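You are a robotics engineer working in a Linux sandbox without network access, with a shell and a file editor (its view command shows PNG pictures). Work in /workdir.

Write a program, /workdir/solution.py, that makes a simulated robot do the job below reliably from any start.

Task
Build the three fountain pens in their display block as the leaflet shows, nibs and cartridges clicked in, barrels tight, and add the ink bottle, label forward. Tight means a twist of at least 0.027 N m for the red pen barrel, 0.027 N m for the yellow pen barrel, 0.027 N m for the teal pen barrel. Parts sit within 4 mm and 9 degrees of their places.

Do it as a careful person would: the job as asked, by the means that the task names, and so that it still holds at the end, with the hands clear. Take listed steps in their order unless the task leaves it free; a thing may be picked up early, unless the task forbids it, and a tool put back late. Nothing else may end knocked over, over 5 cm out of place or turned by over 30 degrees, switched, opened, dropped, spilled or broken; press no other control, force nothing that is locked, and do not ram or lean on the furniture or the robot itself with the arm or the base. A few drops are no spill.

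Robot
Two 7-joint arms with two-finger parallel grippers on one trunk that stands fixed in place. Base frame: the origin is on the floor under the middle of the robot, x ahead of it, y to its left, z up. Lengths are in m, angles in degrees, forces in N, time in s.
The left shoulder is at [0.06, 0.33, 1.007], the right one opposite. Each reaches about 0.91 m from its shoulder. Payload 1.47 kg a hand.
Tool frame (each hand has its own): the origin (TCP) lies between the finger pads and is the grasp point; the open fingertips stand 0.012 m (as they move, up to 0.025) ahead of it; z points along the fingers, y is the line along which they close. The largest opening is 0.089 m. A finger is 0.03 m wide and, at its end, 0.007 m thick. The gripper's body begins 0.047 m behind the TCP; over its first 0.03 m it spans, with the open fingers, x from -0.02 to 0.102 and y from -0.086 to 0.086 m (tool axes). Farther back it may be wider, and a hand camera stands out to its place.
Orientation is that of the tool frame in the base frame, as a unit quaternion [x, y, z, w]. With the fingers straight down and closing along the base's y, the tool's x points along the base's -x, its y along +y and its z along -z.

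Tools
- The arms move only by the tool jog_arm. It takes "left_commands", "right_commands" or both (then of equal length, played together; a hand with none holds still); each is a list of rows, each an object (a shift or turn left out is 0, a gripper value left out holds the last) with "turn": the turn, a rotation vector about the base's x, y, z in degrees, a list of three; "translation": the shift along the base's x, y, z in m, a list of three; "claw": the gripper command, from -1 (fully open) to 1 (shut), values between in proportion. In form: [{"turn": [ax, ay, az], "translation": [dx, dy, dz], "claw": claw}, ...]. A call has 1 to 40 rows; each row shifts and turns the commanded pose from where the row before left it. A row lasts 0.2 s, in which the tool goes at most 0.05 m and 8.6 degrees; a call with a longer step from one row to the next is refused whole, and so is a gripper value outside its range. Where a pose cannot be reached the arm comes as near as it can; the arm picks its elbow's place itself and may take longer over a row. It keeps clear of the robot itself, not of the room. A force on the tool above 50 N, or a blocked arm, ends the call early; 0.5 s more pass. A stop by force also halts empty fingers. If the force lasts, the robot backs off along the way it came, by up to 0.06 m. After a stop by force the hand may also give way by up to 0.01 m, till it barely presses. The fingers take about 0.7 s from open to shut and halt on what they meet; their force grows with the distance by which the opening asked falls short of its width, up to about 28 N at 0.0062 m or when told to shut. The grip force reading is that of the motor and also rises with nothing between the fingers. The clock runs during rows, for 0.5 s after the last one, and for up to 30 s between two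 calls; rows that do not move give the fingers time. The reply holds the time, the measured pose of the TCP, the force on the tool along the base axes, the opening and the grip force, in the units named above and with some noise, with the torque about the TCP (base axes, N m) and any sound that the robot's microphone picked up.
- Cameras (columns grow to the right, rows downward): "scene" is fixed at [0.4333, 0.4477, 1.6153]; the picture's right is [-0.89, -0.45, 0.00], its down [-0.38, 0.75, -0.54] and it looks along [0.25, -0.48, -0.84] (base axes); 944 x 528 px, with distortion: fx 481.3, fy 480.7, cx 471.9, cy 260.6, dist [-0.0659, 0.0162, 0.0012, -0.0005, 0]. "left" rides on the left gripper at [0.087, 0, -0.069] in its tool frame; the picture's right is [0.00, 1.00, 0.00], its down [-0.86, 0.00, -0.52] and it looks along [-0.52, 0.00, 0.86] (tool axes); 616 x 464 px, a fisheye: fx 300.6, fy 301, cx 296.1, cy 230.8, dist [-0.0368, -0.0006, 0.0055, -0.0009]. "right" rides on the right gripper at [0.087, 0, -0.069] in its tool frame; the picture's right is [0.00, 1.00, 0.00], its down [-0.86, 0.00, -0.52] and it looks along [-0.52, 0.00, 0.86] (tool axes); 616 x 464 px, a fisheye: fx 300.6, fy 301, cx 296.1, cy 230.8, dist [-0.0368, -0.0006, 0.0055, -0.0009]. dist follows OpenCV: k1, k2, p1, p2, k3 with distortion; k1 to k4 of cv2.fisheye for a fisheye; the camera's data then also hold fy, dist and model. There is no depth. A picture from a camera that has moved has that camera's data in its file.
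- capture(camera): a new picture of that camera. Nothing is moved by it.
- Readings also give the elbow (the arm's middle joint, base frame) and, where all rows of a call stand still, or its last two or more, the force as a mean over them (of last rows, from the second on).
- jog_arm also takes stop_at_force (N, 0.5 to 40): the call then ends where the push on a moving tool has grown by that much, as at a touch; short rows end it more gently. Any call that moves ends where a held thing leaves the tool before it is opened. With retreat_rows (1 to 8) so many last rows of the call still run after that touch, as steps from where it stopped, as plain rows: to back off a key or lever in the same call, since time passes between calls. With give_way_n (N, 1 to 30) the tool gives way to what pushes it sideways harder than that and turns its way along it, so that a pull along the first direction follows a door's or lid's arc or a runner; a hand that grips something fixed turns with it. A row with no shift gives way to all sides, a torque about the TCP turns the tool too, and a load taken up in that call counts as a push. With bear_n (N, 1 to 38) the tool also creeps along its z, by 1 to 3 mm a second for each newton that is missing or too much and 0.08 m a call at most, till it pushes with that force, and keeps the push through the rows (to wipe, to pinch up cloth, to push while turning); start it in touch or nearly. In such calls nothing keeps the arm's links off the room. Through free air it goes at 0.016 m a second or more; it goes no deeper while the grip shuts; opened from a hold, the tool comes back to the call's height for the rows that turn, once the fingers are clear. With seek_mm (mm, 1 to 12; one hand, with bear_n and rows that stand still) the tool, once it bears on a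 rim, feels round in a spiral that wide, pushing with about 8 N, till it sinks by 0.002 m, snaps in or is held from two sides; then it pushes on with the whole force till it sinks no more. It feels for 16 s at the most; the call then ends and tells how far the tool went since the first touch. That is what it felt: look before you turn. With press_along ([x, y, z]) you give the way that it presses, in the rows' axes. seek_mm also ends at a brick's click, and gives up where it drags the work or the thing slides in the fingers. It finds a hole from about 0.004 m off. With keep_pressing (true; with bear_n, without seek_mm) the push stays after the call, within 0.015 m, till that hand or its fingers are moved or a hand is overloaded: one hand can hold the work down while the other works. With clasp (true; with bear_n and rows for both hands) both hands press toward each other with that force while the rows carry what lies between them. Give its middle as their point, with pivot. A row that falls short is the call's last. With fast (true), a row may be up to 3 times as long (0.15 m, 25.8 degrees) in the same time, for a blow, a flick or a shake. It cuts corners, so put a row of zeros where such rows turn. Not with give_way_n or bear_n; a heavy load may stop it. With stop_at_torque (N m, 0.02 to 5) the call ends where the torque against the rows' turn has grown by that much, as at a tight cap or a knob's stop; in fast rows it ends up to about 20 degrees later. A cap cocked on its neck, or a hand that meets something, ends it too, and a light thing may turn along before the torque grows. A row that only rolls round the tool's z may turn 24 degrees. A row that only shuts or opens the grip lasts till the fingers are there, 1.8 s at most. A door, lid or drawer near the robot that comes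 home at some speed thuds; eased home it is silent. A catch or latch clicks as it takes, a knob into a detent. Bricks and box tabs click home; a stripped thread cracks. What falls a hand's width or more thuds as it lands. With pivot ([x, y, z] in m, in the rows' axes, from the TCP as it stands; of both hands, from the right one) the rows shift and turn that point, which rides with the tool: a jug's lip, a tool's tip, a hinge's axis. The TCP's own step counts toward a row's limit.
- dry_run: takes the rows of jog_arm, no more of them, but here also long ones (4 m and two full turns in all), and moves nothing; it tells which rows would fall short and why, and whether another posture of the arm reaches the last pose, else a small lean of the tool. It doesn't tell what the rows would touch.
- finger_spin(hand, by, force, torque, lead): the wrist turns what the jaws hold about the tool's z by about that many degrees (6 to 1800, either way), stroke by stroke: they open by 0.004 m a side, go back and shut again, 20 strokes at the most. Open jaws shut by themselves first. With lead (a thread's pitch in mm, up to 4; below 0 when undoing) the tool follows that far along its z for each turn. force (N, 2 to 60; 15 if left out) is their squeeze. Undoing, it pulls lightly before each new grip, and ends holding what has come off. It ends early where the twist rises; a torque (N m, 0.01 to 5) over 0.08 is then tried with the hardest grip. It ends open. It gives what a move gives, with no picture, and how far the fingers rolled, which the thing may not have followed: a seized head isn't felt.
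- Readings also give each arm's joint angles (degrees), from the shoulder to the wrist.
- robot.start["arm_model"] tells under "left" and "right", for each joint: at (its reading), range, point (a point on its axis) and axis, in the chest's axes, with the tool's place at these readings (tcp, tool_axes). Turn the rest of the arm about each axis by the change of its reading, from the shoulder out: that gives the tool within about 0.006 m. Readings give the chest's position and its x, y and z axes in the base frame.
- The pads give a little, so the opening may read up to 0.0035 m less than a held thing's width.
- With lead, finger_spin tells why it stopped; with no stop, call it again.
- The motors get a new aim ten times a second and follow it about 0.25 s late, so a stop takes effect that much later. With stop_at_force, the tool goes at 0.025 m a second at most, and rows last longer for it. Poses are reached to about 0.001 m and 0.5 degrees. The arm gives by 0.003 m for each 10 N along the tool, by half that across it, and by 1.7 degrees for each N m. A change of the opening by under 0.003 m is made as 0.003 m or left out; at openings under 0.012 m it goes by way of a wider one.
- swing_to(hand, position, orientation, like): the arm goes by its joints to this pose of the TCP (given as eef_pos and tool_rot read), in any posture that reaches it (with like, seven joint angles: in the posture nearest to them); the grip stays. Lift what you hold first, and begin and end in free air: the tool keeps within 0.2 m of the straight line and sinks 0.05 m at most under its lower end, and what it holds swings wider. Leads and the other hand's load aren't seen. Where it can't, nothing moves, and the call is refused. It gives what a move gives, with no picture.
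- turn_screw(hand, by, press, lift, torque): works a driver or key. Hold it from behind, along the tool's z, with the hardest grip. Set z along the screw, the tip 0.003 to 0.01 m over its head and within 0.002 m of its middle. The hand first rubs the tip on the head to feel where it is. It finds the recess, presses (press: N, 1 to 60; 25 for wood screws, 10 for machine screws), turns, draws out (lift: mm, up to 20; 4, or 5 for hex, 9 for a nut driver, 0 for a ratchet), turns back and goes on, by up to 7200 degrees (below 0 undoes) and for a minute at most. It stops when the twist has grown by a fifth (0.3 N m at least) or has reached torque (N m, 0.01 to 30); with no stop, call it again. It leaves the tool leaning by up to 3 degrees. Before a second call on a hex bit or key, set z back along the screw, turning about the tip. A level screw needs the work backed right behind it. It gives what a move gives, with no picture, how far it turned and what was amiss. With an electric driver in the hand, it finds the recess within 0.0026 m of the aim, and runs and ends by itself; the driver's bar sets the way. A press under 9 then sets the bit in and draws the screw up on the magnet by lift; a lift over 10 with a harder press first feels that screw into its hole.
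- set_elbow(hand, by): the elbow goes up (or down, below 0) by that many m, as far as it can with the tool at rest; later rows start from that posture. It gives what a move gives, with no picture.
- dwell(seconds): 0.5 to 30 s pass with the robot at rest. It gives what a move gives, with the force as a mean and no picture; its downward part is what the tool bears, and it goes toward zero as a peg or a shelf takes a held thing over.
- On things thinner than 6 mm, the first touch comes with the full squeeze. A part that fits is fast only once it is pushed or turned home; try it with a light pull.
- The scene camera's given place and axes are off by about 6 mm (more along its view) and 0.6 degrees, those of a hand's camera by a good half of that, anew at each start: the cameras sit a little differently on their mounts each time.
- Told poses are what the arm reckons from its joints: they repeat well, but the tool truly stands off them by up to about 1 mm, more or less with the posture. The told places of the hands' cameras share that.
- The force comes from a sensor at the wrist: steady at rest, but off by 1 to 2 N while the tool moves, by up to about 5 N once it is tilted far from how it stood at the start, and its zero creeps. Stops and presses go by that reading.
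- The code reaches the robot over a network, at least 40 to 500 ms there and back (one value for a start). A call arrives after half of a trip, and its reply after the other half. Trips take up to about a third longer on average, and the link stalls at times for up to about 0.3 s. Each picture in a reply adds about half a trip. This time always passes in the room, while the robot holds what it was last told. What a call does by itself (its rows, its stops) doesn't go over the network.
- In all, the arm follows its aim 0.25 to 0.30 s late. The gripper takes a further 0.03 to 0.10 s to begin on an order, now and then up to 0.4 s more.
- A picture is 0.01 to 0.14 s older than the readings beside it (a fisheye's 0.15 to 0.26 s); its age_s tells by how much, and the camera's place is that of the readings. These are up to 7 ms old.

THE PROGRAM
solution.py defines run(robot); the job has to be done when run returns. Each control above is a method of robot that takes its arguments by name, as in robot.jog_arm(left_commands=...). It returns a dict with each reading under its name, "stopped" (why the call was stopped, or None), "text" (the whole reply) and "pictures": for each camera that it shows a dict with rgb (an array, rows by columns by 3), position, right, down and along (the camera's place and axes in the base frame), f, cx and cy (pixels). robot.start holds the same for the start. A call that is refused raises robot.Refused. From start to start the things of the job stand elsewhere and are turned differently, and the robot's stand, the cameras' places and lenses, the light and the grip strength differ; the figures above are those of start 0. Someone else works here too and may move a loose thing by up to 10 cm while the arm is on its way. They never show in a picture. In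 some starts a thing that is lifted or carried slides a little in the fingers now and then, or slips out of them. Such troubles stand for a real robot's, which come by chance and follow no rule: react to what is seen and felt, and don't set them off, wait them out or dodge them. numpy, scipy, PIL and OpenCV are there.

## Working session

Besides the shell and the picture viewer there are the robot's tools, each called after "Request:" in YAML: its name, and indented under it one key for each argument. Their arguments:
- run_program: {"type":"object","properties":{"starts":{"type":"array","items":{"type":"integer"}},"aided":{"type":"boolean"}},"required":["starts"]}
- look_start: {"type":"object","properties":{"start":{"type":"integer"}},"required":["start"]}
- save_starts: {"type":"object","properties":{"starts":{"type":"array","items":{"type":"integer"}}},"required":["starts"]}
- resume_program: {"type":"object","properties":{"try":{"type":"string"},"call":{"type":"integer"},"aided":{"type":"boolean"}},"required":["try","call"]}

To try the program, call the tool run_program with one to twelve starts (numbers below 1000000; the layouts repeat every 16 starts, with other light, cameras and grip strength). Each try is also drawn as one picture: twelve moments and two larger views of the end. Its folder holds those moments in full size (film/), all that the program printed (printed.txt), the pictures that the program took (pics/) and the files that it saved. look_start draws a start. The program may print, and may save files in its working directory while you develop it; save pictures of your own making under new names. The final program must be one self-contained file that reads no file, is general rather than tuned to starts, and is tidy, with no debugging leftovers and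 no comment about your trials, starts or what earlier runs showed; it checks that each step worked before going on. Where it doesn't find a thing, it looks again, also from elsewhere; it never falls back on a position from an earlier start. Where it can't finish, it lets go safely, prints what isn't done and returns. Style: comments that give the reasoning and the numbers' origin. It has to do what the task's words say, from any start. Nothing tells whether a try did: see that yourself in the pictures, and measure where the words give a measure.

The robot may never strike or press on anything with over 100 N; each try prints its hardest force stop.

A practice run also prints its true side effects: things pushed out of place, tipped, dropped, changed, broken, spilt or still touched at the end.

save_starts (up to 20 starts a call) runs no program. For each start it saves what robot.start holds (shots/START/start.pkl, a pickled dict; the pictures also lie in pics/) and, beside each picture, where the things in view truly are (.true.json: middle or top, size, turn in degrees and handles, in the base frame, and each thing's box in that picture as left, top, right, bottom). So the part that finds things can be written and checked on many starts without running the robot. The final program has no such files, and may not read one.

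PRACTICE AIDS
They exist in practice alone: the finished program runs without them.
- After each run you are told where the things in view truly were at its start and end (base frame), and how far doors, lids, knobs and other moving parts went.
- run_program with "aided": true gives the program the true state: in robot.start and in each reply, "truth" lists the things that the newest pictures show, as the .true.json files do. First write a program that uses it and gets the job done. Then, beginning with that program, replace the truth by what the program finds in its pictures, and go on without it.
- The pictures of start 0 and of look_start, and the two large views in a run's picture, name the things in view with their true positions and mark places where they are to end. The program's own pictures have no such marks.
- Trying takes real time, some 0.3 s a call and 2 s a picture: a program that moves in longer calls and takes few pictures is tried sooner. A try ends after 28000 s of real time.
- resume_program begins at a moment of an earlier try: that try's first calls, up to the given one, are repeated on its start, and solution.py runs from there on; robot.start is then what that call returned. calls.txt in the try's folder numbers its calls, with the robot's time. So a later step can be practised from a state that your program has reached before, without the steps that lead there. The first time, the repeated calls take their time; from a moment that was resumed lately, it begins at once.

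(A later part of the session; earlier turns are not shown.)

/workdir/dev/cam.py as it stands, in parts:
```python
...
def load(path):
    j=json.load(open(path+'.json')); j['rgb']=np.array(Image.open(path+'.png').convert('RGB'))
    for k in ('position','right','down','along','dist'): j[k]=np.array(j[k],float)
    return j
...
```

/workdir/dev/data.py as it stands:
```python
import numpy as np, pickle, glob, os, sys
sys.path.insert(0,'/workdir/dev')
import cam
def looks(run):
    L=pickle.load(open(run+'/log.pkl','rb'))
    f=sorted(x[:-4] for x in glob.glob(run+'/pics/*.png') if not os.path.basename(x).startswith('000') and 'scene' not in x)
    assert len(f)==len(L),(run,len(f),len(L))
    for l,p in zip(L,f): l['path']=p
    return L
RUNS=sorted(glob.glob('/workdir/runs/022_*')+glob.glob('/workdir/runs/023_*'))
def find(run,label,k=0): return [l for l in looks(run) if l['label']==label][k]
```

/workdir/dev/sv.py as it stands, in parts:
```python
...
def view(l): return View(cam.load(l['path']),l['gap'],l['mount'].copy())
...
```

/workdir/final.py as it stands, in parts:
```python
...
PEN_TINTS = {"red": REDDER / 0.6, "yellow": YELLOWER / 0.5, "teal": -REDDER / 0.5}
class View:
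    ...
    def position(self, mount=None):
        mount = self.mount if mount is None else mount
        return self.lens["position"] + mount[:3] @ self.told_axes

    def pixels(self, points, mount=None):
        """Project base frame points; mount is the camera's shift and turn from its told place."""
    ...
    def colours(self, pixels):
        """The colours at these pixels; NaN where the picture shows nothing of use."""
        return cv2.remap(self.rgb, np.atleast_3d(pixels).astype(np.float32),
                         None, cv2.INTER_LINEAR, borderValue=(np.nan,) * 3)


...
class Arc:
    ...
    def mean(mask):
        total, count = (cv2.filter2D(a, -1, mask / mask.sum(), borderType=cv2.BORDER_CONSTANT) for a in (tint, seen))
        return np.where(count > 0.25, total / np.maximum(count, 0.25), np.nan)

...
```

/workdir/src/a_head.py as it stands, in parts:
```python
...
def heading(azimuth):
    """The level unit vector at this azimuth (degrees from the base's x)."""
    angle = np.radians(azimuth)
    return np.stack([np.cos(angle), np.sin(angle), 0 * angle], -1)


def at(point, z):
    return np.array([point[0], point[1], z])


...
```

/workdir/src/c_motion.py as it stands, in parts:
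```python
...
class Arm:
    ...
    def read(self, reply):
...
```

```bash
cd /workdir; cat src/d_job.py
```

```text
# ---------------------------------------------------------------- the job

Part = namedtuple("Part", [
    "name", "rack",
    "row", "deck", "foot",  # how far back in the rack it stands, the rack's height there, its foot's
    "length",
    "bands",  # from its foot up: to what length it has what radius and paint (None: the pen's colour)
    "mouth",  # 1 if it is open at its top, -1 if at its foot
    "coloured",  # from what height to what height in the rack, and at what radius, it shows that colour
    "pinch", "width",  # how far from its foot it is taken, and its width there
    "end",  # how far from its foot it is taken when it lies, to be stood up
    "fitting",  # in the pen, its foot's heights on the rim, just inside and on the seat; the play there
    "entry", "built",  # the top of what it goes into or over, and its own top once it is home
    "clear"])  # a height above all that stands on the table by then
CAP = Part("cap", SteppedRack, row=0.03, deck=0.76, foot=0.744, length=0.062,
           bands=((0.001, 0.0055, None), (0.003, 0.0072, None), (0.055, 0.0082, None), (0.062, 0.0084, "gold")), mouth=1,
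           coloured=(0.775, 0.8, 0.008), pinch=0.046, width=0.0165, end=0.063,
           fitting=(0.772, 0.769, 0.752, 0.0008), entry=0.772, built=0.812, clear=0.83)
NIB = Part("nib", SteppedRack, row=-0.033, deck=0.79, foot=0.764, length=0.043,
           bands=((0.013, 0.003, "black"), (0.025, 0.0055, "black"), (0.0315, 0.008, None),
                  (0.043, 0.0054, "gold")), mouth=1,
           coloured=(0.792, 0.796, 0.007), pinch=0.033, width=0.0108, end=0.038,
           fitting=(0.812, 0.796, 0.788, 0.001), entry=0.812, built=0.829, clear=0.845)
CARTRIDGE = Part("cartridge", FlatRack, row=-0.03, deck=0.76, foot=0.745, length=0.048,
                 bands=((0.004, 0.0026, None), (0.037, 0.0036, None), (0.042, 0.0036, "white"),
                        (0.048, 0.0036, None)), mouth=0,
                 coloured=(0.765, 0.785, 0.0036), pinch=0.028, width=0.0072, end=0.044,
                 fitting=(0.829, 0.8268, 0.8245, 0.001), entry=0.829, built=0.86, clear=0.875)
BARREL = Part("barrel", FlatRack, row=0.03, deck=0.76, foot=0.745, length=0.08,
              bands=((0.066, 0.008, None), (0.072, 0.007, None), (0.076, 0.0057, None), (0.08, 0.0035, "gold")),
              mouth=-1,
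              coloured=(0.765, 0.82, 0.008), pinch=0.048, width=0.016, end=0.058,
              fitting=(0.829, 0.826, 0.822, 0.0005), entry=0.86, built=0.898, clear=CLEAR)
PARTS = (CAP, NIB, CARTRIDGE, BARREL)
# Places (x, y toward the arm's own side, lean) from which a hand at its home's height sees,
# between them, all of the table that it can reach.
LOOKOUTS = [(0.555, 0.3, 20), (0.58, 0.12, 25), (0.58, 0.15, 10), (0.6, 0.15, 40), (0.6, 0.42, 25), (0.58, 0, 10)]


def socket_of(colour):
    return Block.sockets[colour], 0, Block.top


class Workplace:
    """The two arms, and what they know of the things on the table."""

    def __init__(self, robot):
        self.left, self.right = Arm(robot, "left"), Arm(robot, "right")
        self.arm = self.left  # the one at work; the other one waits at home
        self.owners = {SteppedRack: self.left, FlatRack: self.right}
        self.poses = {}  # where each thing was last seen
        self.slots = {}  # (part, colour): its spot on the rack
        self.added = set()  # those of them that are in the block
        self.lost = {}  # those that a failed step has left somewhere, and about where

    def take_arm(self, arm):
        """Each step begins with both arms at home."""
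        self.arm.go_home()
        self.arm = arm
        return arm

    def nearer_arm(self, point):
        return self.left if point[1] > 0 else self.right

    def locate(self, view, thing):
        """Update the thing's pose from this view; tells whether it shows there."""
        results = [search(view, thing)]
        if thing in self.poses and thing is not Bottle:  # the block's pocket has the bottle's outline
            results.append(fit([view], thing, self.poses[thing], (0.006, 0.003, 0.0015)))
        pose, support = max(results, key=lambda result: result[1])
        if support >= thing.least_support:
            if thing is Bottle and thing in self.poses:  # square: keep to the same face
                pose[2] += 90 * round((self.poses[thing][2] - pose[2]) / 90)
            self.poses[thing] = pose
        return support >= thing.least_support

    def find(self, arm, thing):
        self.take_arm(arm)
        for x, y, lean in LOOKOUTS:
            arm.over(np.array([x, y * arm.side, arm.home[2]]), stance(0, lean), exact=False)
            if self.locate(arm.look(), thing):
                return
        raise Unfinished(f"the {thing.name} is not to be seen")

    def sight(self, arm, thing, spot, angle, lean, height, clear):
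        """Look at a spot on a thing from close by, at this angle to its facing, until the thing
        is where the look before had it: someone may move it. Returns the last view."""
        for _ in range(6):
            before = placed(self.poses[thing], spot)
            arm.stand_off(before, self.poses[thing][2] + angle, lean, height, clear)
            view = arm.look()
            if not self.locate(view, thing):
                self.find(arm, thing)
            elif np.linalg.norm(placed(self.poses[thing], spot) - before) < 0.004:
                return view
        raise Unfinished(f"two looks at the {thing.name} do not agree")

    def survey(self, rack):
        """Find a rack and the block, calibrate the arm's camera, and tell the parts' colours."""
        arm = self.owners[rack]
        self.find(arm, rack)
        self.find(arm, Block)
        # The camera sits some millimetres off its told place. Only its true place makes views of
        # the block from different sides, heights and leans agree.
        angle, views = arm.bearing(self.poses[Block]) - self.poses[Block][2], []
        for right, aside, lean, height in ((0, 0, 25, 0.93), (-0.05, -35, 35, 0.86), (0, 0, 45, 0.86),
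                                           (0.05, 35, 35, 0.86)):
            spot = placed(self.poses[Block], (right, 0, Block.top))
            arm.stand_off(spot, self.poses[Block][2] + angle + aside, lean, height, 0.86)
            views.append(arm.look())
        self.poses[Block], support = fit(views, Block, self.poses[Block], calibrate=True)
        if support < 0.45:
            arm.mount[:] = 0
            raise Unfinished("the views of the block do not agree")
        self.read_colours(arm, rack)

    def read_colours(self, arm, rack):
        """Note which colour stands in which slot, looking at the rack's front row and over it."""
        for angle in (0, -20, 20):
            view = self.sight(arm, rack, (0, -0.03, rack.middle), angle, 40, 0.86, 0.86)
            slots = {}
            for part in (part for part in PARTS if part.rack is rack):
                spots = [(right, part.row, part.deck) for right in rack.slots]
                colours = name_colours(view, placed(self.poses[rack], spots), *part.coloured)
                slots.update({(part, colour): spot for colour, spot in zip(colours or (), spots)})
            if len(slots) == 6:
                self.slots.update(slots)
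                return
        raise Unfinished("the parts' colours cannot be told apart")

    def stand_in(self, arm, part, thing, hole, angle, lean, ahead=0.0):
        """Stand the held part in a hole of a rack or the block, and let it fall in. ahead is how far
        in front of the corner it hangs."""
        deck = hole[2]
        with suppress(Unfinished):
            self.sight(arm, thing, hole, angle, min(lean, 40), 0.85, part.clear)
        azimuth = self.poses[thing][2] + angle
        aim = placed(self.poses[thing], hole) - ahead * heading(azimuth)
        arm.over(at(aim, deck + 0.008 + arm.hold), stance(azimuth, lean), part.clear)
        if not peck(arm, aim, deck, deck - 0.006, deck - min(0.015, arm.hold - 0.002), play=0.001, tries=40):
            arm.feel(deck - 0.002)  # then at least let go of it standing
        arm.release(arm.gap + 0.006)


class Grip:
    """A way to pinch a part that has got away, with this foot and axis, from this azimuth and lean."""

    def __init__(self, part, foot, axis, azimuth, lean):
        self.azimuth, self.lean, self.lies = azimuth, lean, abs(axis[2]) < 0.7
        radius = max(radius for _, radius, _ in part.bands)
        # The fingers turn a part that lies askew their way as they close, but need room for it.
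        self.skew = abs(axis @ heading(azimuth + 90))
        self.gap = 2 * radius + 0.011 + 0.045 * self.skew
        # Leaning back, the hand reaches down with its pads' other corner, and near the part's top,
        # to leave the foot free. Beside a part that lies, that corner goes down to the ground.
        place = part.end if lean < 0 else part.pinch
        offset = -(radius - 0.001) * self.lies * UP - stance(azimuth, lean).apply([0.03 * (lean < 0), 0, 0])
        self.point = foot + place * axis + offset
        # The leans at which the part would be upright and level, and where its foot hangs when upright.
        rise = np.degrees(np.arctan2(axis[2], axis @ heading(azimuth)))
        self.upright, self.level = lean + 90 - rise, lean + 90 - (rise + 90) % 180
        self.top_first = abs(rise) < 90
        along, _, across = stance(azimuth, rise).inv().apply(offset)
        self.hold, self.ahead = place + along, -across
        # Under 30 degrees the gripper is on the part's top, over 70 the wrist is on the table.
        self.stands_up = 29 < self.upright < 70 and self.hold > 0.01 and self.skew < 0.25

    def take(self, arm):
        arm.release(self.gap)
        arm.over(self.point + 0.035 * UP, stance(self.azimuth, self.lean))
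        if arm.feel(self.point[2] - 0.005 * self.lies):
            if arm.foot > self.point[2] + 0.004:
                raise Unfinished("the fingers met something on the way down")
            # The fingertips come forward as they shut, by 0.013 m from wide open.
            arm.move(arm.rows(arm.aim + (0.001 + 0.013 * (self.gap / OPENING) ** 2) * UP))
        arm.play(claw(0))
        if not 0.004 < arm.gap < 0.022:
            raise Unfinished("it was not between the fingers")
        arm.hold = max(self.hold, 0.001)


class Recovery:
    """Brings a part that has got away back into its slot. A cap goes straight to its socket instead:
    it has to be turned to the notch, and only the block is heavy enough for that.

    A part that lies can be stood up only from a grip that leans back over its top, and that is in
    reach only near the robot. So it is mostly laid down there first, the right way round."""

    def __init__(self, work, part, colour):
        self.work, self.part, self.colour = work, part, colour
        self.owner, self.slot = work.owners[part.rack], work.slots[part, colour]

    def run(self):
        """Tells whether the part is in its pen; else it is in its slot."""
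        work, part = self.work, self.part
        for arm, thing in ((work.left, SteppedRack), (work.right, FlatRack), (work.right, Block), (work.right, Bottle)):
            work.find(arm, thing)
        for _ in range(6):
            foot, axis = self.find()
            top = foot + part.length * axis
            # Not yet fastened, it rests up to 0.005 m too high, and a cap on its clip 0.0135 m.
            if axis[2] > 0.95 and self.is_over(top, Block, socket_of(self.colour)):
                if top[2] < part.built + (0.017 if part is CAP else 0.009):
                    return True
            if axis[2] > 0.95 and self.is_over(top, part.rack, self.slot) and foot[2] < part.foot + 0.004:
                return False
            work.take_arm(work.arm)
            arm, grip = self.choose_grip(foot, axis)
            grip.take(work.take_arm(arm))
            with arm.carrying():
                arm.move(arm.rows(arm.aim + 0.03 * UP, step=0.012))
                arm.go_home()
                if arm.gap < 0.004:
                    raise Unfinished("it slipped from the fingers")
                if arm is self.owner and grip.stands_up:
                    self.stand_up(arm, grip)
                else:
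                    self.lay_down(arm, grip)
            work.lost[part, self.colour] = arm.point
        raise Unfinished("it does not stay where it is put")

    def is_over(self, point, thing, hole):
        return np.linalg.norm((point - placed(self.work.poses[thing], hole))[:2]) < 0.007

    def relief(self):
        """The table with all else that stands on it."""
        work, part = self.work, self.part
        relief, block = Relief(work.poses), work.poses[Block]
        relief.add(placed(block, (Block.pocket, 0, Block.floor)), 0.022, hole=True)
        for (other, colour), slot in work.slots.items():  # each pen's parts come in their order
            stands = placed(work.poses[other.rack], slot)
            if (other, colour) in work.added:
                relief.add(at(placed(block, socket_of(colour)), other.built), 0.01)
            elif (other, colour) == (part, self.colour) or other is CAP:
                relief.add(at(placed(block, socket_of(colour)), other.built - other.length), 0.006, hole=True)
            if (other, colour) in work.added or (other, colour) in work.lost:
                relief.add(at(stands, other.foot), 0.006, hole=True)
            else:
                relief.add(at(stands, other.foot + other.length), 0.01)
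        return relief

    def find(self):
        """The part's foot and axis, from four views that have it in their middle. It is looked for
        where it was lost, then over the rest of the table."""
        work, part = self.work, self.part
        for target in [work.lost[part, self.colour], *product((0.62, 0.8), (0, 0.3, -0.3))]:
            for _ in range(3):
                arm, views = work.nearer_arm(target), []
                spot = np.clip(at(target, 0.76), (0.58, -0.42, 0), (0.88, 0.42, 1))  # for the arm's sake
                for aside, lean in ((-45, 45), (0, 45), (45, 45), (0, 20)):
                    work.take_arm(arm)  # straight from one view to the next the wrist would turn over
                    arm.stand_off(spot, arm.bearing(spot) + aside, lean, part.clear + 0.01, 0)
                    views.append(arm.look())
                for thing in (Block, SteppedRack if arm is work.left else FlatRack):
                    work.locate(views[1], thing)
                foot, axis, score = find_stray(views, self.relief(), part.bands, self.colour)
                if score < 0.25:
                    break
                before, target = at(target, 0), at(foot + part.length / 2 * axis, 0)
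                if np.linalg.norm(target - before) < 0.06:
                    work.lost[part, self.colour] = target
                    return foot, axis
        raise Unfinished("it is not to be seen")

    def choose_grip(self, foot, axis):
        """The best arm and grip: one that stands the part up, else one that can lay it down elsewhere."""
        relief, ways = self.relief(), []
        for arm, aside, lean in product(self.work.owners.values(), range(-120, 121, 5), range(-25, 61, 5)):
            grip = Grip(self.part, foot, axis, arm.bearing(foot) + aside, lean)
            direct = arm is self.owner and grip.stands_up
            if grip.skew < 0.6 and (grip.lies or lean >= 30) and (direct or -30 <= grip.level <= 60):
                ways.append((1000 * (not direct) + 250 * grip.skew + abs(aside) / 2 + abs(lean - 35), arm, grip))
        for _, arm, grip in sorted(ways, key=lambda way: way[0]):
            if arm.fits(relief, grip.point, grip.azimuth, grip.lean, grip.gap):
                return arm, grip
        raise Unfinished("there is no room for the fingers where it lies")

    def stand_up(self, arm, grip):
        thing, hole = (Block, socket_of(self.colour)) if self.part is CAP else (self.part.rack, self.slot)
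        relief, pose = self.relief(), self.work.poses[thing]
        point = placed(pose, hole) + (grip.hold - 0.008) * UP
        azimuths = arm.bearing(point) + np.array(sorted(range(-60, 61, 15), key=abs))
        azimuth = next((a for a in azimuths if arm.fits(relief, point, a, grip.upright, arm.gap)), azimuths[0])
        self.work.stand_in(arm, self.part, thing, hole, azimuth - pose[2], grip.upright, grip.ahead)

    def lay_down(self, arm, grip):
        """Lay the held part on a free spot, turned so that its own arm can stand it up from there."""
        part, owner, relief = self.part, self.owner, self.relief()
        spots = sorted(product(np.arange(0.57, 0.7, 0.02), np.arange(-0.5, 0.51, 0.025)),
                       key=lambda spot: np.hypot(spot[0] - 0.59, spot[1] - 0.3 * owner.side))
        room = np.mgrid[-0.025:0.026:0.01, -0.06:0.041:0.01, 0:1].reshape(3, -1).T
        for spot, turn in product(spots, (-90, 90, -60, 60, -110, 110, -30, 30)):
            direction = owner.bearing(spot) + turn  # from its foot to its top
            aside = (direction + 180 * grip.top_first - arm.bearing(spot)) % 360 - 180
            around = placed((*spot, direction), room)
            if abs(aside) > 120 or relief.under(around).max() > TABLE or around[:, 0].min() < 0.53:
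                continue
            foot = at(spot, TABLE + part.width / 2) - part.pinch * heading(direction)
            then = Grip(part, foot, heading(direction), direction, -25)
            point = at(spot, TABLE + 0.002 + 0.03 * max(0, -np.sin(np.radians(grip.level))))
            azimuth = arm.bearing(spot) + aside
            # With room to spare, since it may roll a little.
            if (owner.fits(relief, then.point + 0.015 * heading(owner.bearing(spot)), direction, -25, 0.045)
                    and arm.fits(relief, point, azimuth, grip.level, 0.04)):
                arm.over(point + 0.025 * UP, stance(azimuth, grip.level))
                arm.feel(point[2] - 0.005 - arm.hold, force=2)
                arm.release(arm.gap + 0.008)
                return
        raise Unfinished("there is no free spot to lay it down")


class Job(Workplace):
    """The steps of the leaflet."""

    def attempt(self, what, step, *arguments):
        """Try a step up to four times, each from a new look; tells whether it was done."""
        for _ in range(4):
            try:
                step(*arguments)
                return True
            except (Unfinished, self.arm.robot.Refused) as trouble:
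                print(f"{what}: {trouble}")
                self.arm.aim_here()
                self.arm.release(np.clip(self.arm.gap + 0.008, 0.03, OPENING))
                self.arm.go_home()
        return False

    def plan_grip(self, arm, part, slot, socket):
        """The least lean within reach, and the hand's angles to the rack's and the block's facing.
        From 30 degrees on the gripper passes over the part that it holds. Caps and nibs stand in the
        rack turned as they go into the block, so for them both angles are the same."""
        rack, block = self.poses[part.rack], self.poses[Block]
        source = at(placed(rack, slot), part.foot + part.pinch)
        target = at(placed(block, socket), part.entry + part.pinch)
        for lean in range(30, 61):
            for aside in sorted(range(-24, 25, 3), key=abs):
                place = arm.bearing(target) + aside - block[2]
                pick = place if part.rack is SteppedRack else arm.bearing(source) - rack[2]
                if (arm.reaches(source, rack[2] + pick, lean)
                        and all(arm.reaches(target + dz * UP, block[2] + place, lean) for dz in (0.008, -0.032))):
                    return pick, place, lean
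        raise Unfinished("out of reach")

    def add_part(self, part, colour):
        """Bring a part to where it rests in its pen. A nib or cartridge stays in hand, to be clicked."""
        try:
            if (part, colour) not in self.lost or not Recovery(self, part, colour).run():
                self.fetch(part, colour)
        except Unfinished:
            if self.arm.hold or (part, colour) not in self.lost:
                self.lost[part, colour] = self.arm.point
            raise
        self.added.add((part, colour))

    def fetch(self, part, colour):
        arm, slot = self.take_arm(self.owners[part.rack]), self.slots[part, colour]
        pick, place, lean = self.plan_grip(arm, part, slot, socket_of(colour))
        arm.release(0.03)  # narrow enough to pass between neighbours 0.06 m apart
        self.sight(arm, part.rack, slot, pick, lean, 0.85, part.clear)
        pose = self.poses[part.rack]
        take(arm, at(placed(pose, slot), part.foot), stance(pose[2] + pick, lean), part.pinch, part.length, part.width)
        try:
            arm.move(arm.rows(arm.aim + 0.03 * UP, step=0.012))
            self.insert(arm, part, colour, place, lean)
        except Unfinished:
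            if arm.gap > 0.004:  # its slot also stands it upright again
                arm.aim_here()
                self.stand_in(arm, part, part.rack, slot, pick, lean)
            raise
        if part in (CAP, BARREL):
            arm.release(0.023)  # a cap that has caught on its way down falls home when it is let go

    def insert(self, arm, part, colour, angle, lean):
        hover = part.entry + 0.008 + arm.hold
        view = self.sight(arm, Block, socket_of(colour), angle, lean, max(hover, 0.85), part.clear)
        if abs(arm.gap - part.width) > 0.003:
            raise Unfinished("it slipped from the fingers")
        azimuth, aim = self.poses[Block][2] + angle, placed(self.poses[Block], socket_of(colour))
        if part is BARREL:
            aim = aim - self.barrel_offset(arm, view, colour, azimuth)
        arm.over(at(aim, hover), stance(azimuth, lean))
        if not peck(arm, aim, *part.fitting):
            raise Unfinished("it does not go in")

    @staticmethod
    def barrel_offset(arm, view, colour, azimuth):
        """Where the held barrel's foot is from the corner; it has only 0.5 mm of play on the nib."""
        rim = Arc(arm.foot, 0.008, PEN_TINTS[colour], range(15, 166, 10))
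        whole = View(view.lens, arm.gap, arm.mount, masked=False)
        foot, support = fit([whole], rim, at(arm.point, azimuth), (0.004, 0.002, 0.0015))
        # With much lean the barrel's top hides its foot from the camera.
        return at(foot - arm.point, 0) if support > 0.5 else np.zeros(3)

    def face_pen(self, colour, height, clear):
        """Look at a pen's socket with the nearer arm, which can swing the wider strokes about it. Returns
        that arm, the pen's axis at this height, and the strokes' azimuth, half width and lean."""
        axis = at(placed(self.poses[Block], socket_of(colour)), height)
        arm = self.take_arm(self.nearer_arm(axis))
        azimuth = arm.bearing(axis)
        lean, half = next(((lean, half) for lean in (45, 52, 60) for half in range(48, 23, -4)
                           if arm.reaches(axis, azimuth + half, lean)), (60, 20))
        arm.release(0.028)
        self.sight(arm, Block, socket_of(colour), azimuth - self.poses[Block][2], 35, clear + 0.005, clear)
        return arm, at(placed(self.poses[Block], socket_of(colour)), height), azimuth, half, lean

    def seat(self, part, colour):
        """Feel whether a cap is down. Unless it is turned to within 6 degrees of its socket's notch,
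        its clip rests on the block, 0.0135 m higher; then it is turned under a push till it drops in."""
        arm, top, azimuth, half, lean = self.face_pen(colour, part.built, part.clear + 0.01)
        for _ in range(2 + 480 // (2 * half)):
            arm.over(top + 0.022 * UP, stance(azimuth, lean))
            arm.play(claw(0.006))
            if not arm.feel(top[2] - 0.005):
                raise Unfinished("it is not in its socket")
            if arm.foot < top[2] + 0.003:
                return
            arm.move(arm.rows(top + 0.022 * UP) + claw(0.034) + arm.rows(arm.aim, stance(azimuth + half, lean)))
            if arm.feel(top[2], force=4):
                raise Unfinished("the fingers met something on the way down")
            # A light squeeze (11 N) lets the pads slip once the clip is caught.
            arm.play(claw(part.width - 0.0025) + arm.rows(top - 0.003 * UP)
                     + arm.rows(arm.aim, stance(azimuth - half, lean)) + 2 * PAUSE)
            arm.release(0.028)
        raise Unfinished("its clip does not drop into the notch")

    def click_in(self, part, colour):
        """Click a nib or cartridge home; one that is no longer held rests 0.004 m above that."""
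        if not self.arm.hold:
            arm, foot, azimuth, _, lean = self.face_pen(colour, part.built + 0.004 - part.length, part.clear)
            take(arm, foot, stance(azimuth, lean), part.pinch, part.length, part.width)
        if not click(self.arm):
            raise Unfinished("it does not click")
        self.arm.release(0.03)

    def tighten(self, part, colour):
        """Screw a barrel down, held 0.037 m under its top."""
        arm, axis, azimuth, half, lean = self.face_pen(colour, 0.866, part.clear)
        arm.over(at(axis, part.clear), stance(azimuth, lean))
        if arm.feel(axis[2], force=4):
            raise Unfinished("the fingers met something on the way down")
        tight = screw_down(arm, axis, azimuth, half, lean)
        arm.move(arm.rows(at(axis, arm.aim[2]), stance(azimuth, lean)))
        if not tight:
            raise Unfinished("it does not get tight")

    def face_label(self, arm):
        """Turn the bottle's pose to the labelled face, of those that the hand can reach."""
        bearing, found = arm.bearing(self.poses[Bottle]), self.poses[Bottle][2]
        for facing in sorted(found + np.array([-90, 0, 90]), key=lambda a: abs(a - bearing))[:2]:
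            self.poses[Bottle][2] = facing
            view = self.sight(arm, Bottle, (0, 0, Bottle.middle), 0, 35, 0.86, CLEAR)
            if shows_label(view, self.poses[Bottle], TABLE):
                return
        raise Unfinished("its label is on no side that the hand can reach")

    def add_bottle(self):
        arm, lean, pocket = self.take_arm(self.right), 35, (Block.pocket, 0, Block.top)
        arm.release(0.06)
        self.find(arm, Bottle)
        if np.linalg.norm((placed(self.poses[Block], pocket) - self.poses[Bottle])[:2]) < 0.02:
            return  # it has slipped into its pocket; the last look tells whether it stands right
        self.face_label(arm)
        # Pinched 8 mm short of its middle, which keeps the gripper's links short of the teal pen.
        pose, short = self.poses[Bottle], 0.008
        take(arm, placed(pose, (0, -short, TABLE)), stance(pose[2], lean), 0.026, 0.064, 0.0347)
        with arm.carrying():
            # Glass is carried only just above the block. But so near the body the wrist may have
            # wound up and not get there; at home it unwinds.
            low, block = Block.top + 0.013, self.poses[Block]
            way = [placed(block, (Block.pocket, back, z + arm.hold))
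                   for back, z in ((-0.08, low), (0, low), (0, Block.floor))]
            if not arm.could_follow((at(arm.aim, way[0][2]), None), *((point, stance(block[2], lean)) for point in way)):
                arm.go_home()
            self.sight(arm, Block, pocket, 0, lean, low + arm.hold, low)
            if arm.gap < 0.03:
                raise Unfinished("it slipped from the fingers")
            aim = placed(self.poses[Block], (Block.pocket, -short, Block.top + 0.006 + arm.hold))
            arm.over(aim, stance(self.poses[Block][2], lean))
            if not peck(arm, aim, Block.top, 0.758, Block.floor, play=0.0008):
                raise Unfinished("it does not go into its pocket")
        arm.release(0.043)  # no wider: the teal pen stands 0.055 m from the bottle's middle
        arm.move(arm.rows(at(arm.aim, 0.82), step=0.02))

    def inspect(self):
        """A last look: the pens stand in the leaflet's order, and the bottle's label is in front."""
        view = self.sight(self.right, Block, (0, 0, Block.top), 0, 50, 0.92, CLEAR)
        pose = self.poses[Block]
        feet = placed(pose, [socket_of(colour) for colour in Block.sockets])
        if name_colours(view, feet, 0.83, 0.89, 0.008) != tuple(Block.sockets):
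            raise Unfinished("the three barrels do not show in their places")
        if not shows_label(view, at(placed(pose, (Block.pocket, 0, 0)), pose[2]), Block.floor):
            raise Unfinished("the bottle's label does not show in its place")


def run(robot):
    job, undone = Job(robot), []
    for arm in (job.left, job.right):
        arm.swing_home()
    surveyed = {rack: job.attempt(rack.name, job.survey, rack) for rack in (SteppedRack, FlatRack)}
    fasten = {CAP: job.seat, NIB: job.click_in, CARTRIDGE: job.click_in, BARREL: job.tighten}
    pens = list(Block.sockets)  # those that are right so far; nothing is built on a failed step
    for part in PARTS:
        # Each arm begins at the far socket, so that it never works across a part that it has set.
        for colour in list(Block.sockets)[::-1 if part.rack is SteppedRack else 1]:
            what = f"{colour} {part.name}"
            if not (colour in pens and surveyed[part.rack] and job.attempt(what, job.add_part, part, colour)
                    and job.attempt(what, fasten[part], part, colour)):
                pens = [pen for pen in pens if pen != colour]
                undone.append(what)
    if not (Block in job.poses and job.attempt(Bottle.name, job.add_bottle)):
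        undone.append(Bottle.name)
    if not undone and not job.attempt("last look", job.inspect):
        undone.append("the last look did not confirm the work")
    job.arm.go_home()
    print("Not done: " + ", ".join(undone) if undone else "Done.")
```

```bash
cd /workdir; cat dev/instrument.py; echo ------; cat dev/x2.py; echo ------; cat dev/ed.py; echo -----; cat dev/sv.py; echo ----; cat dev/t15.py; ls runs | tail -8; ls dev
```

```text
# ================= development logging only
import pickle, sys, traceback
np.set_printoptions(precision=4,suppress=True,linewidth=200)
SHOW=14;LOG=[];TR={};NOTES=[];STEP=['']
def note(*a): s=' '.join(map(str,a));NOTES.append(s);print('NOTE',s)
def _learn(r):
    for x in r.get('truth',[]):
        n=x['name'] if x['name']!='pen parts rack' else 'rackL' if x['size'][2]>0.04 else 'rackR'
        TR[n]=x
class Spy:
    def __init__(s,rb): s.rb=rb;s.start=rb.start;s.Refused=rb.Refused;_learn(rb.start)
    def __getattr__(s,n):
        def f(**k):
            try: r=getattr(s.rb,n)(**k)
            except s.rb.Refused as e: note('REFUSED',n,e);raise
            _learn(r);s.last=r
            return r
        return f
def _caller():
    return '/'.join(f.name for f in traceback.extract_stack()[:-2] if f.name not in('run','_run','_run_code','_run_module_as_main','_attempt','over','move','attempt','<module>','w','play','_play','<dictcomp>'))[-40:]
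_p=Arm.play
def _play(s,rows,**k):
    r=_p(s,rows,**k);h=s.hand
    extra=[l[:200] for l in r['text'].split('\n') if not l.startswith(('left_','right_','clock','chest','left joints','right joints','stops so far')) and 'changed by as much' not in l]
    print(_caller(),h[0],r['clock'],'p',s.point,'foot %.4f'%s.foot,'e',((s.point-s.aim)*1000).round(1),'F',r[h+'_contact_force'],'M',r[h+'_ft_torque'],'g',s.gap,r[h+'_grasp_force'],'q',s.joints.round().astype(int),'STOP' if r['stopped'] else '',extra or '')
    return r
Arm.play=_play
_l=Arm.look
def _look(s):
    v=_l(s);LOG.append(dict(label=_caller(),step=STEP[0],hand=s.hand,p=s.point,R=s.rotation.as_quat(),gap=s.gap,hold=s.hold,mount=s.mount.copy(),truth=dict(TR)));return v
Arm.look=_look
_loc=Workplace.locate
NAMES={Block:'pen display block',SteppedRack:'rackL',FlatRack:'rackR',Bottle:'square ink bottle'}
def _locate(s,view,thing):
    ok=_loc(s,view,thing);t=TR.get(NAMES[thing]);p=s.poses.get(thing)
    LOG[-1].update(thing=thing.__name__,pose=None if p is None else p.copy(),ok=ok)
    print('  LOC',len(LOG)-1,thing.__name__,ok,p,'err',((p-[*t['centre'][:2],t['yaw']+90])*[1000,1000,1]).round(1) if t and p is not None else '')
    return ok
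Workplace.locate=_locate
def _wrap(name,show):
    f=globals()[name]
    def w(*a,**k):
        r=f(*a,**k);show(a,k,r);return r
    globals()[name]=w
_wrap('fit',lambda a,k,r:print('  FIT',getattr(a[1],'__name__','arc'),r[0],round(r[1],2),a[0][0].mount*1000) if k or isinstance(a[1],Arc) else None)
_wrap('search',lambda a,k,r:print('  SEARCH',a[1].__name__,r[0],round(r[1],2)))
_wrap('name_colours',lambda a,k,r:print('  COL',r))
_wrap('shows_label',lambda a,k,r:print('  LABEL',r))
TN={'cap':'pen cap','nib':'nib unit','cartridge':'ink cartridge','barrel':'pen barrel'}
FINDS=[];REC=[None]
_rr=Recovery.run
def _rrun(s):
    REC[0]=s;r=_rr(s);note('RECOVERED',s.colour,s.part.name,'in pen' if r else 'in slot');return r
Recovery.run=_rrun
def _shown(a,k,r):
    s=REC[0];f,ax,sc=r;t=TR.get(s.colour+' '+TN[s.part.name]);m=f+ax*s.part.length/2
    LOG[-1]['stray']=dict(part=s.part.name,colour=s.colour,poses={k.__name__:v.copy() for k,v in s.work.poses.items()},added=[(p.name,c) for p,c in s.work.added],slots={(p.name,c):v for (p,c),v in s.work.slots.items()},result=r)
    note('  saw',s.colour[0],s.part.name,'%.2f'%sc,m.round(3),'az %d tilt %d'%(np.degrees(np.arctan2(ax[1],ax[0])),np.degrees(np.arccos(ax[2]))),*(('err',((m-t['centre'])*1000).round(),'T',t['yaw'],t['tilt']) if t else ()))
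_wrap('find_stray',_shown)
_cg=Recovery.choose_grip
def _choose(s,f,ax):
    arm,g=_cg(s,f,ax);note('  grip',arm.hand[0],'aside %d lean %d skew %.2f up %d hold %.3f'%(g.azimuth-arm.bearing(f),g.lean,g.skew,g.upright,g.hold),g.stands_up);return arm,g
Recovery.choose_grip=_choose
_at=Job.attempt
def _attempt(s,what,step,*a):
    STEP[0]=what+' '+step.__name__;print('=====',STEP[0]);ok=_at(s,what,step,*a)
    if not ok: note('FAILED',what)
    return ok
Job.attempt=_attempt
_ui=Unfinished.__init__
def _u(s,*a): note('UNFINISHED',STEP[0],*a);Exception.__init__(s,*a)
Unfinished.__init__=_u
_run=run
def run(robot):
    out=sys.stdout;sys.stdout=open('log.txt','w')
    try: _run(Spy(robot))
    except Exception: note('EXC',traceback.format_exc())
    sys.stdout.close();sys.stdout=out
    pickle.dump(LOG,open('log.pkl','wb'))
    print('\n'.join(n[:300] for n in NOTES[:SHOW]),open('log.txt').read().split('\n')[-2][:100])
------


# ---- injected drops, to practise the recovery
import zlib
DROP_P=0.4;SHOW=0
RNG=[None];PLAN={}
_p2=Arm.play
def _play2(s,rows,**k):
    c=_caller();st=STEP[0]
    if s.hold and s.gap>0.004 and st.endswith('add_part') and 'fetch' in ''.join(f.name for f in traceback.extract_stack()):
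        if st not in PLAN: PLAN[st]=RNG[0].choice(['lift','carry','hover','peck'],p=[.1,.5,.25,.15]) if RNG[0].random()<DROP_P else None
        kind='carry' if c.endswith('stand_off') else 'hover' if c.endswith('insert') else 'peck' if c.endswith(('peck','feel')) else 'lift' if c.endswith('fetch') else ''
        if kind==PLAN[st]:
            PLAN[st]=None;n=RNG[0].integers(1 if kind=='lift' else 0,len(rows)) if not c.endswith('feel') else 0
            if c.endswith('feel'): rows=[{}]
            rows=[dict(r) for r in rows[:n+2]];rows[n].update(claw(max(0.013,s.gap+0.005))[0])
            _p2(s,rows);r=_p2(s,claw(0));s.aim_here();r['stopped']='the held thing left the tool'
            note('DROP',st[:-9],kind,s.point.round(3));return r
    return _p2(s,rows,**k)
Arm.play=_play2
_run0=_run
def _run(robot):
    RNG[0]=np.random.default_rng(zlib.crc32(robot.start['pictures']['left']['rgb'].tobytes()))
    _run0(robot)
------
def sub(f,a,b):
    s=open(f).read();assert s.count(a)==1,(f,a,s.count(a));open(f,'w').write(s.replace(a,b))
def between(f,a,b,new):
    s=open(f).read();i=s.index(a);j=s.index(b,i) if b else len(s);open(f,'w').write(s[:i]+new+s[j:])
A,B,C,D=('/workdir/src/%s.py'%n for n in('a_head','b_vision','c_motion','d_job'));I='/workdir/dev/instrument.py'
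-----
import sys;sys.path.insert(0,'/workdir/dev')
from data import *
exec(''.join(open('/workdir/src/%s.py'%n).read() for n in('a_head','b_vision','b2_stray','c_motion','d_job')))
np.set_printoptions(precision=3,suppress=True,linewidth=170)
TN={'cap':'pen cap','nib':'nib unit','cartridge':'ink cartridge','barrel':'pen barrel'}
PN={p.name:p for p in PARTS}
def view(l): return View(cam.load(l['path']),l['gap'],l['mount'].copy())
def cases(pattern):
    for r in sorted(glob.glob('/workdir/runs/'+pattern)):
        if not os.path.exists(r+'/log.pkl'): continue
        L=looks(r)
        for i,l in enumerate(L):
            if 'stray' in l: yield r.split('/')[-1],i,L[i-3:i+1],l['stray']
def truth(ls,s): return ls[-1]['truth'].get(s['colour']+' '+TN[s['part']])
def crops(ls,s,res=None,half=50,S=3):
    t=truth(ls,s);f,a,_=res or s['result'];row=[]
    for l in ls:
        v=view(l);p=v.pixels(np.array(t['centre'])).astype(int);p=np.clip(p,0,[615,463])
        im=np.pad(v.lens['rgb'],((half,half),(half,half),(0,0)))[p[1]:p[1]+2*half,p[0]:p[0]+2*half]
        im=cv2.resize(im,None,fx=S,fy=S,interpolation=cv2.INTER_CUBIC)
        for k,q in enumerate(v.pixels(np.array([f,f+a*PN[s['part']].length]))):
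            cv2.circle(im,tuple(((q-p+half+0.5)*S).astype(int)),2,[(0,0,255),(0,255,0)][k],-1)
        row.append(im)
    return np.hstack(row)
----
exec(open('/workdir/dev/sv.py').read())
import time,types
def setup(ls,s):
    w=types.SimpleNamespace(owners={SteppedRack:0,FlatRack:0})
    w.poses={globals()[k]:v for k,v in s['poses'].items()}
    w.slots={(PN[p],c):v for (p,c),v in s['slots'].items()};w.slots=dict(sorted(w.slots.items(),key=lambda kv:PARTS.index(kv[0][0])))
    w.added={(PN[p],c) for p,c in s['added']};part=PN[s['part']]
    w.lost={(PN[p],c):0 for p,c in s.get('gone',[])};w.lost[part,s['colour']]=0
    rel=Recovery(w,part,s['colour']).relief()
    for p,c in s.get('gone',[]):   # earlier drops of the same colour are known clutter
        t=ls[-1]['truth'].get(c+' '+TN[p])
        if p!=s['part'] and c==s['colour'] and t:
            for k in np.linspace(-0.5,0.5,5):
                q=np.array(t['centre'])+k*PN[p].length*np.sin(np.radians(t['tilt']))*heading(t['yaw']+90)
                rel.add(at(q,max(t['foot_top_z'][1],0.76)),0.008)
    return [view(l) for l in ls],rel,part
def one(c):
    r,i,ls,s=c;t=truth(ls,s)
    if t['centre'][2]<0.7: return None
    vs,rel,part=setup(ls,s);t0=time.time();sc,m,a=find_stray(vs,rel,part,s['colour'],[at(placed(s['poses']['Block'],socket_of(s['colour'])),part.built+0.004-part.length/2),at(placed(s['poses'][part.rack.__name__],s['slots'][s['part'],s['colour']]),part.foot+part.length/2)])
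    tilt=np.degrees(np.arccos(a[2]));az=np.degrees(np.arctan2(a[1],a[0]));e=(m-t['centre'])*1000
    daz=(az-t['yaw'])%180-90 if 80<t['tilt']<100 else 0
    return dict(r=r,i=i,part=s['part'],colour=s['colour'],sc=sc,m=m,a=a,e=e,tilt=tilt,T=t['tilt'],daz=daz,time=time.time()-t0,c=t['centre'])
if __name__=='__main__':
    from multiprocessing import Pool
    cv2.setNumThreads(1)
    C=[c for pat in sys.argv[1:] for c in cases(pat) if not(c[0]=='040_start1' and c[1]>100 or c[0]=='040_start2' and 30<c[1]<60)]
    R=[x for x in Pool(2).map(one,C,1) if x];pickle.dump(R,open('/tmp/res.pkl','wb'))
    for x in R:
        if np.linalg.norm(x['e'])>6 or abs(x['tilt']-x['T'])>15 or abs(x['daz'])>15 or x['sc']<0.55:
            print(x['r'],x['i'],x['colour'],x['part'],'%.2f'%x['sc'],x['c'],x['e'].round(),'tilt %d T %d daz %d'%(x['tilt'],x['T'],x['daz']))
    for p in PN:
        G=[x for x in R if x['part']==p and np.linalg.norm(x['e'])<=6]
        print(p,len(G),'/',sum(x['part']==p for x in R),'score',np.percentile([x['sc'] for x in G],[0,10,50]),'rms',np.sqrt(np.mean([x['e']**2 for x in G],0)),'tilt',np.median([abs(x['tilt']-x['T']) for x in G]).round(1),'t',np.mean([x['time'] for x in G]).round(1))
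041_start10
041_start11
041_start4
041_start5
041_start6
041_start7
041_start8
041_start9
aided1.py
cam.py
data.py
ed.py
endst.py
exp1.py
exp2.py
exp3.py
exp4.py
exp5.py
exp6.py
feet.py
gather.py
gather2.py
head.py
ik.py
instrument.py
kin.py
lib.py
mont.py
snap.py
stats.py
sv.py
t1.py
t10.py
t11.py
t12.py
t13.py
t14.py
t15.py
t16.py
t17.py
t18.py
t2.py
t3.py
t4.py
t5.py
t6.py
t7.py
t8.py
t9.py
trk.py
tw.py
vt.py
x1.py
x2.py
x3.py
```

```bash
cd /workdir; cat dev/data.py; ls runs | sed 's/_start.*//' | uniq -c | tail -15; du -sh runs; df -h /workdir | tail -1
```

```text
import numpy as np, pickle, glob, os, sys
sys.path.insert(0,'/workdir/dev')
import cam
def looks(run):
    L=pickle.load(open(run+'/log.pkl','rb'))
    f=sorted(x[:-4] for x in glob.glob(run+'/pics/*.png') if not os.path.basename(x).startswith('000') and 'scene' not in x)
    assert len(f)==len(L),(run,len(f),len(L))
    for l,p in zip(L,f): l['path']=p
    return L
RUNS=sorted(glob.glob('/workdir/runs/022_*')+glob.glob('/workdir/runs/023_*'))
def find(run,label,k=0): return [l for l in looks(run) if l['label']==label][k]
      1 027
      1 028
      1 029
      1 030
      1 031
     12 032
      1 033
      1 034
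      1 035
      1 036
     10 037
      1 038
      2 039
      4 040
      8 041
2.0G	runs
/dev/vda        252G  3.5G   78G   5% /
```

```bash
cd /workdir; cat > dev/t20.py <<'EOF'
exec(open('/workdir/dev/sv.py').read())
def clip_turn(view, foot, colour, full=False):
    x, y, _ = view.position() - foot
    toward, across = np.degrees(np.arctan2(y, x)), np.arange(-0.014, 0.0141, 0.0005)
    spots = (np.linspace(at(foot, 0.776), at(foot, 0.79), 12)[:, None] + 0.008 * heading(toward)
             + across[:, None] * heading(toward + 90))
    profile = (np.log(view.colours(view.pixels(spots))) @ PEN_TINTS[colour]).mean(0)
    def score(shift, turn):
        body = np.clip((0.0082 - abs(across - shift)) / 0.0016 + 0.5, 0, 1)
        clip = 0 if turn is None else np.clip((CW - abs(across - shift - 0.0095 * np.sin(np.radians(turn)))) / 0.0016 + 0.5, 0, 1)
        return np.corrcoef(profile, body * (1 - CD*clip))[0, 1]
    sh=np.arange(-0.003, 0.0031, 0.0003)
    shift, turn = max(product(sh, [None, *range(-60, 61, 3)]), key=lambda c: score(*c))
    return turn, toward, shift, score(shift,turn), max(score(s,None) for s in sh), profile
CW,CD=0.0015,0.8
if __name__=='__main__':
  out=[];tiles=[]
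  for r in sorted(glob.glob('/workdir/runs/04[01]*')+glob.glob('/workdir/runs/037*')):
    L=looks(r)
    for i,l in enumerate(L):
        T=l['truth']
        if l['gap']<0.02 and 0: continue
        b=T.get('pen display block')
        for c in ('red','yellow','teal'):
            t=T.get(c+' pen cap');n=T.get(c+' nib unit')
            if not t or t['tilt']>6 or not 0.778<t['centre'][2]<0.797: continue
            if n and np.hypot(*(np.array(n['centre'])-t['centre'])[:2])<0.01: continue
            foot=np.array(t['centre']);v=None
            pos=cam.load(l['path'])['position'] if 0 else None
            v=view(l);d=v.position()-foot;el=np.degrees(np.arctan2(np.hypot(*d[:2]),d[2]))
            if np.linalg.norm(d)>0.28 or el<22: continue
            turn,toward,shift,sc,sc0,prof=clip_turn(v,foot,c)
            if not np.isfinite(prof).all(): continue
            true=(t['yaw']-90-toward+180)%360-180
            out.append((r[-12:],i,c,round(el),round(np.linalg.norm(d),2),round(true),turn,round(shift*1000,1),round(sc,2),round(sc0,2)))
            p=v.pixels(foot).astype(int);im=np.pad(v.lens['rgb'],((30,30),(30,30),(0,0)))[p[1]:p[1]+60,p[0]+5:p[0]+55]
            tiles.append(cv2.resize(im,None,fx=2,fy=2))
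  pickle.dump((out,tiles),open('/tmp/clip.pkl','wb'))
  print(len(out))
  for o in sorted(out,key=lambda o:o[5])[::max(1,len(out)//70)]: print(*o)
EOF
OMP_NUM_THREADS=1 python3 dev/t20.py
```

```text
154
s/040_start0 58 yellow 26 0.22 -170 -45 0.3 0.96 0.92
s/040_start0 49 yellow 23 0.22 -161 -60 -0.3 0.97 0.97
/041_start10 58 teal 37 0.27 -117 -45 0.3 0.97 0.9
s/041_start7 44 teal 42 0.27 -83 -45 -2.7 0.97 0.91
s/041_start7 43 teal 25 0.22 -79 42 1.2 0.93 0.84
/037_start66 22 red 25 0.22 -74 -45 0.3 0.96 0.9
/037_start70 26 red 31 0.24 -72 -45 0.3 0.97 0.9
s/041_start7 51 teal 32 0.22 -71 45 2.1 0.94 0.84
/037_start64 22 red 29 0.23 -70 -45 0.3 0.97 0.9
/037_start69 21 red 29 0.24 -70 -48 -0.6 0.97 0.91
/037_start67 39 yellow 35 0.21 -69 -48 1.2 0.91 0.81
/037_start65 21 red 26 0.23 -67 -48 -3.0 0.97 0.93
s/041_start7 39 teal 33 0.22 -55 42 2.1 0.87 0.74
s/040_start2 24 teal 26 0.22 -49 -45 0.9 0.95 0.86
s/040_start2 32 teal 26 0.22 -48 -45 0.9 0.94 0.85
s/041_start7 34 teal 37 0.24 -43 42 2.7 0.84 0.68
/041_start10 51 teal 40 0.26 -33 42 3.0 0.89 0.76
s/041_start7 32 teal 32 0.22 -27 39 3.0 0.74 0.59
s/040_start3 41 red 29 0.24 -25 -42 0.3 0.94 0.85
s/041_start7 49 teal 38 0.25 -25 39 3.0 0.75 0.59
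s/041_start7 37 teal 42 0.27 -18 -21 -1.2 0.79 0.56
s/040_start2 36 teal 32 0.23 -12 -18 0.9 0.81 0.61
s/040_start1 26 yellow 27 0.23 -7 -15 -1.2 0.9 0.8
/041_start10 50 teal 41 0.26 -3 -9 -0.3 0.8 0.55
s/040_start2 55 teal 27 0.22 -2 -6 -0.6 0.85 0.62
s/041_start7 36 teal 28 0.22 1 3 -2.7 0.71 0.4
s/040_start3 28 red 27 0.22 5 -60 -1.2 0.92 0.91
s/040_start0 45 teal 26 0.22 10 12 -0.9 0.86 0.65
s/040_start0 24 teal 41 0.26 13 15 -1.8 0.88 0.68
s/041_start7 40 teal 30 0.22 13 18 -0.9 0.74 0.48
/041_start10 26 yellow 35 0.23 17 12 -0.6 0.96 0.84
/041_start10 41 teal 30 0.22 22 24 -1.2 0.66 0.38
/041_start10 49 teal 38 0.25 26 21 0.3 0.75 0.5
s/040_start0 56 teal 30 0.23 37 42 -0.9 0.88 0.75
s/040_start2 34 teal 43 0.27 39 42 -1.8 0.92 0.78
s/040_start2 37 teal 24 0.2 42 42 -1.2 0.91 0.77
s/040_start0 44 teal 35 0.24 43 45 -1.8 0.91 0.79
s/040_start0 28 teal 44 0.28 44 -45 -3.0 0.93 0.82
s/040_start2 30 teal 27 0.22 44 -42 -3.0 0.94 0.81
s/040_start0 36 teal 44 0.28 48 -42 -2.7 0.96 0.84
s/040_start0 42 teal 29 0.24 49 -42 -3.0 0.95 0.83
/041_start10 25 yellow 34 0.23 51 -45 -2.7 0.95 0.85
s/040_start0 55 teal 42 0.27 55 -45 -2.7 0.96 0.86
s/040_start0 47 teal 26 0.22 56 -42 -2.1 0.95 0.85
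s/040_start3 51 red 25 0.24 61 45 -0.3 0.96 0.89
s/040_start1 28 teal 27 0.23 66 -48 -2.1 0.97 0.91
s/040_start3 27 yellow 37 0.25 66 -45 0.3 0.97 0.9
/037_start65 19 yellow 23 0.22 68 -45 2.1 0.92 0.83
s/040_start2 65 yellow 29 0.23 70 -48 -3.0 0.97 0.93
/037_start66 18 teal 25 0.22 71 -48 -2.7 0.97 0.91
s/040_start0 43 teal 39 0.26 71 -48 -2.7 0.97 0.91
/037_start70 24 teal 31 0.24 72 -45 -0.3 0.95 0.87
/037_start64 20 teal 34 0.24 73 -45 0.6 0.95 0.89
/037_start69 19 teal 32 0.24 73 -45 1.2 0.95 0.88
s/040_start1 19 teal 23 0.22 73 -51 -1.5 0.96 0.92
s/040_start0 29 teal 48 0.28 74 -48 -2.7 0.98 0.92
s/040_start3 19 teal 29 0.23 74 -48 -2.4 0.97 0.92
s/040_start1 31 teal 38 0.26 75 42 -0.9 0.96 0.91
s/040_start2 64 yellow 25 0.22 76 -54 -1.8 0.97 0.95
/037_start67 26 yellow 23 0.22 77 -51 -2.4 0.96 0.93
/037_start65 19 teal 35 0.24 78 -45 1.8 0.94 0.87
s/040_start3 21 yellow 24 0.22 78 -45 -2.7 0.94 0.83
s/040_start2 65 teal 40 0.26 79 48 -1.8 0.97 0.91
s/040_start1 30 teal 35 0.25 80 48 -1.5 0.96 0.9
s/040_start3 30 teal 39 0.26 80 -48 -2.7 0.97 0.9
s/040_start3 50 red 39 0.27 81 48 -0.3 0.98 0.93
s/040_start1 24 yellow 28 0.23 84 60 -2.4 0.97 0.96
s/040_start1 24 teal 39 0.26 85 45 -1.8 0.97 0.91
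s/040_start3 29 teal 33 0.22 93 45 -0.6 0.96 0.92
s/040_start3 26 red 27 0.22 95 -48 -1.2 0.96 0.9
s/040_start3 31 red 43 0.28 98 54 -2.1 0.98 0.96
/037_start56 25 red 34 0.24 102 -48 -1.2 0.97 0.9
s/040_start3 53 red 33 0.24 104 -48 -2.7 0.96 0.91
/037_start67 25 red 33 0.24 108 51 -0.3 0.97 0.94
s/040_start2 70 red 41 0.27 111 60 -0.3 0.97 0.96
s/040_start3 52 red 31 0.23 120 -51 -3.0 0.96 0.93
s/040_start0 44 yellow 28 0.23 156 -60 -2.7 0.99 0.98
```

```bash
cd /workdir; cat > dev/t21.py <<'EOF'
import pickle,numpy as np,cv2
out,tiles=pickle.load(open('/tmp/clip.pkl','rb'))
sel=sorted([i for i,o in enumerate(out) if abs(o[5])<46],key=lambda i:out[i][5])
T=[]
for i in sel:
    t=cv2.resize(tiles[i],None,fx=1.5,fy=1.5);cv2.putText(t,'%d/%s e%d'%(out[i][5],out[i][6],out[i][3]),(2,12),0,0.42,(255,255,255),1);T.append(t)
while len(T)%8: T.append(0*T[0])
cv2.imwrite('/tmp/clips.png',np.vstack([np.hstack(T[k:k+8]) for k in range(0,len(T),8)])[...,::-1]);print(len(sel))
EOF
python3 dev/t21.py
```

```text
48
```

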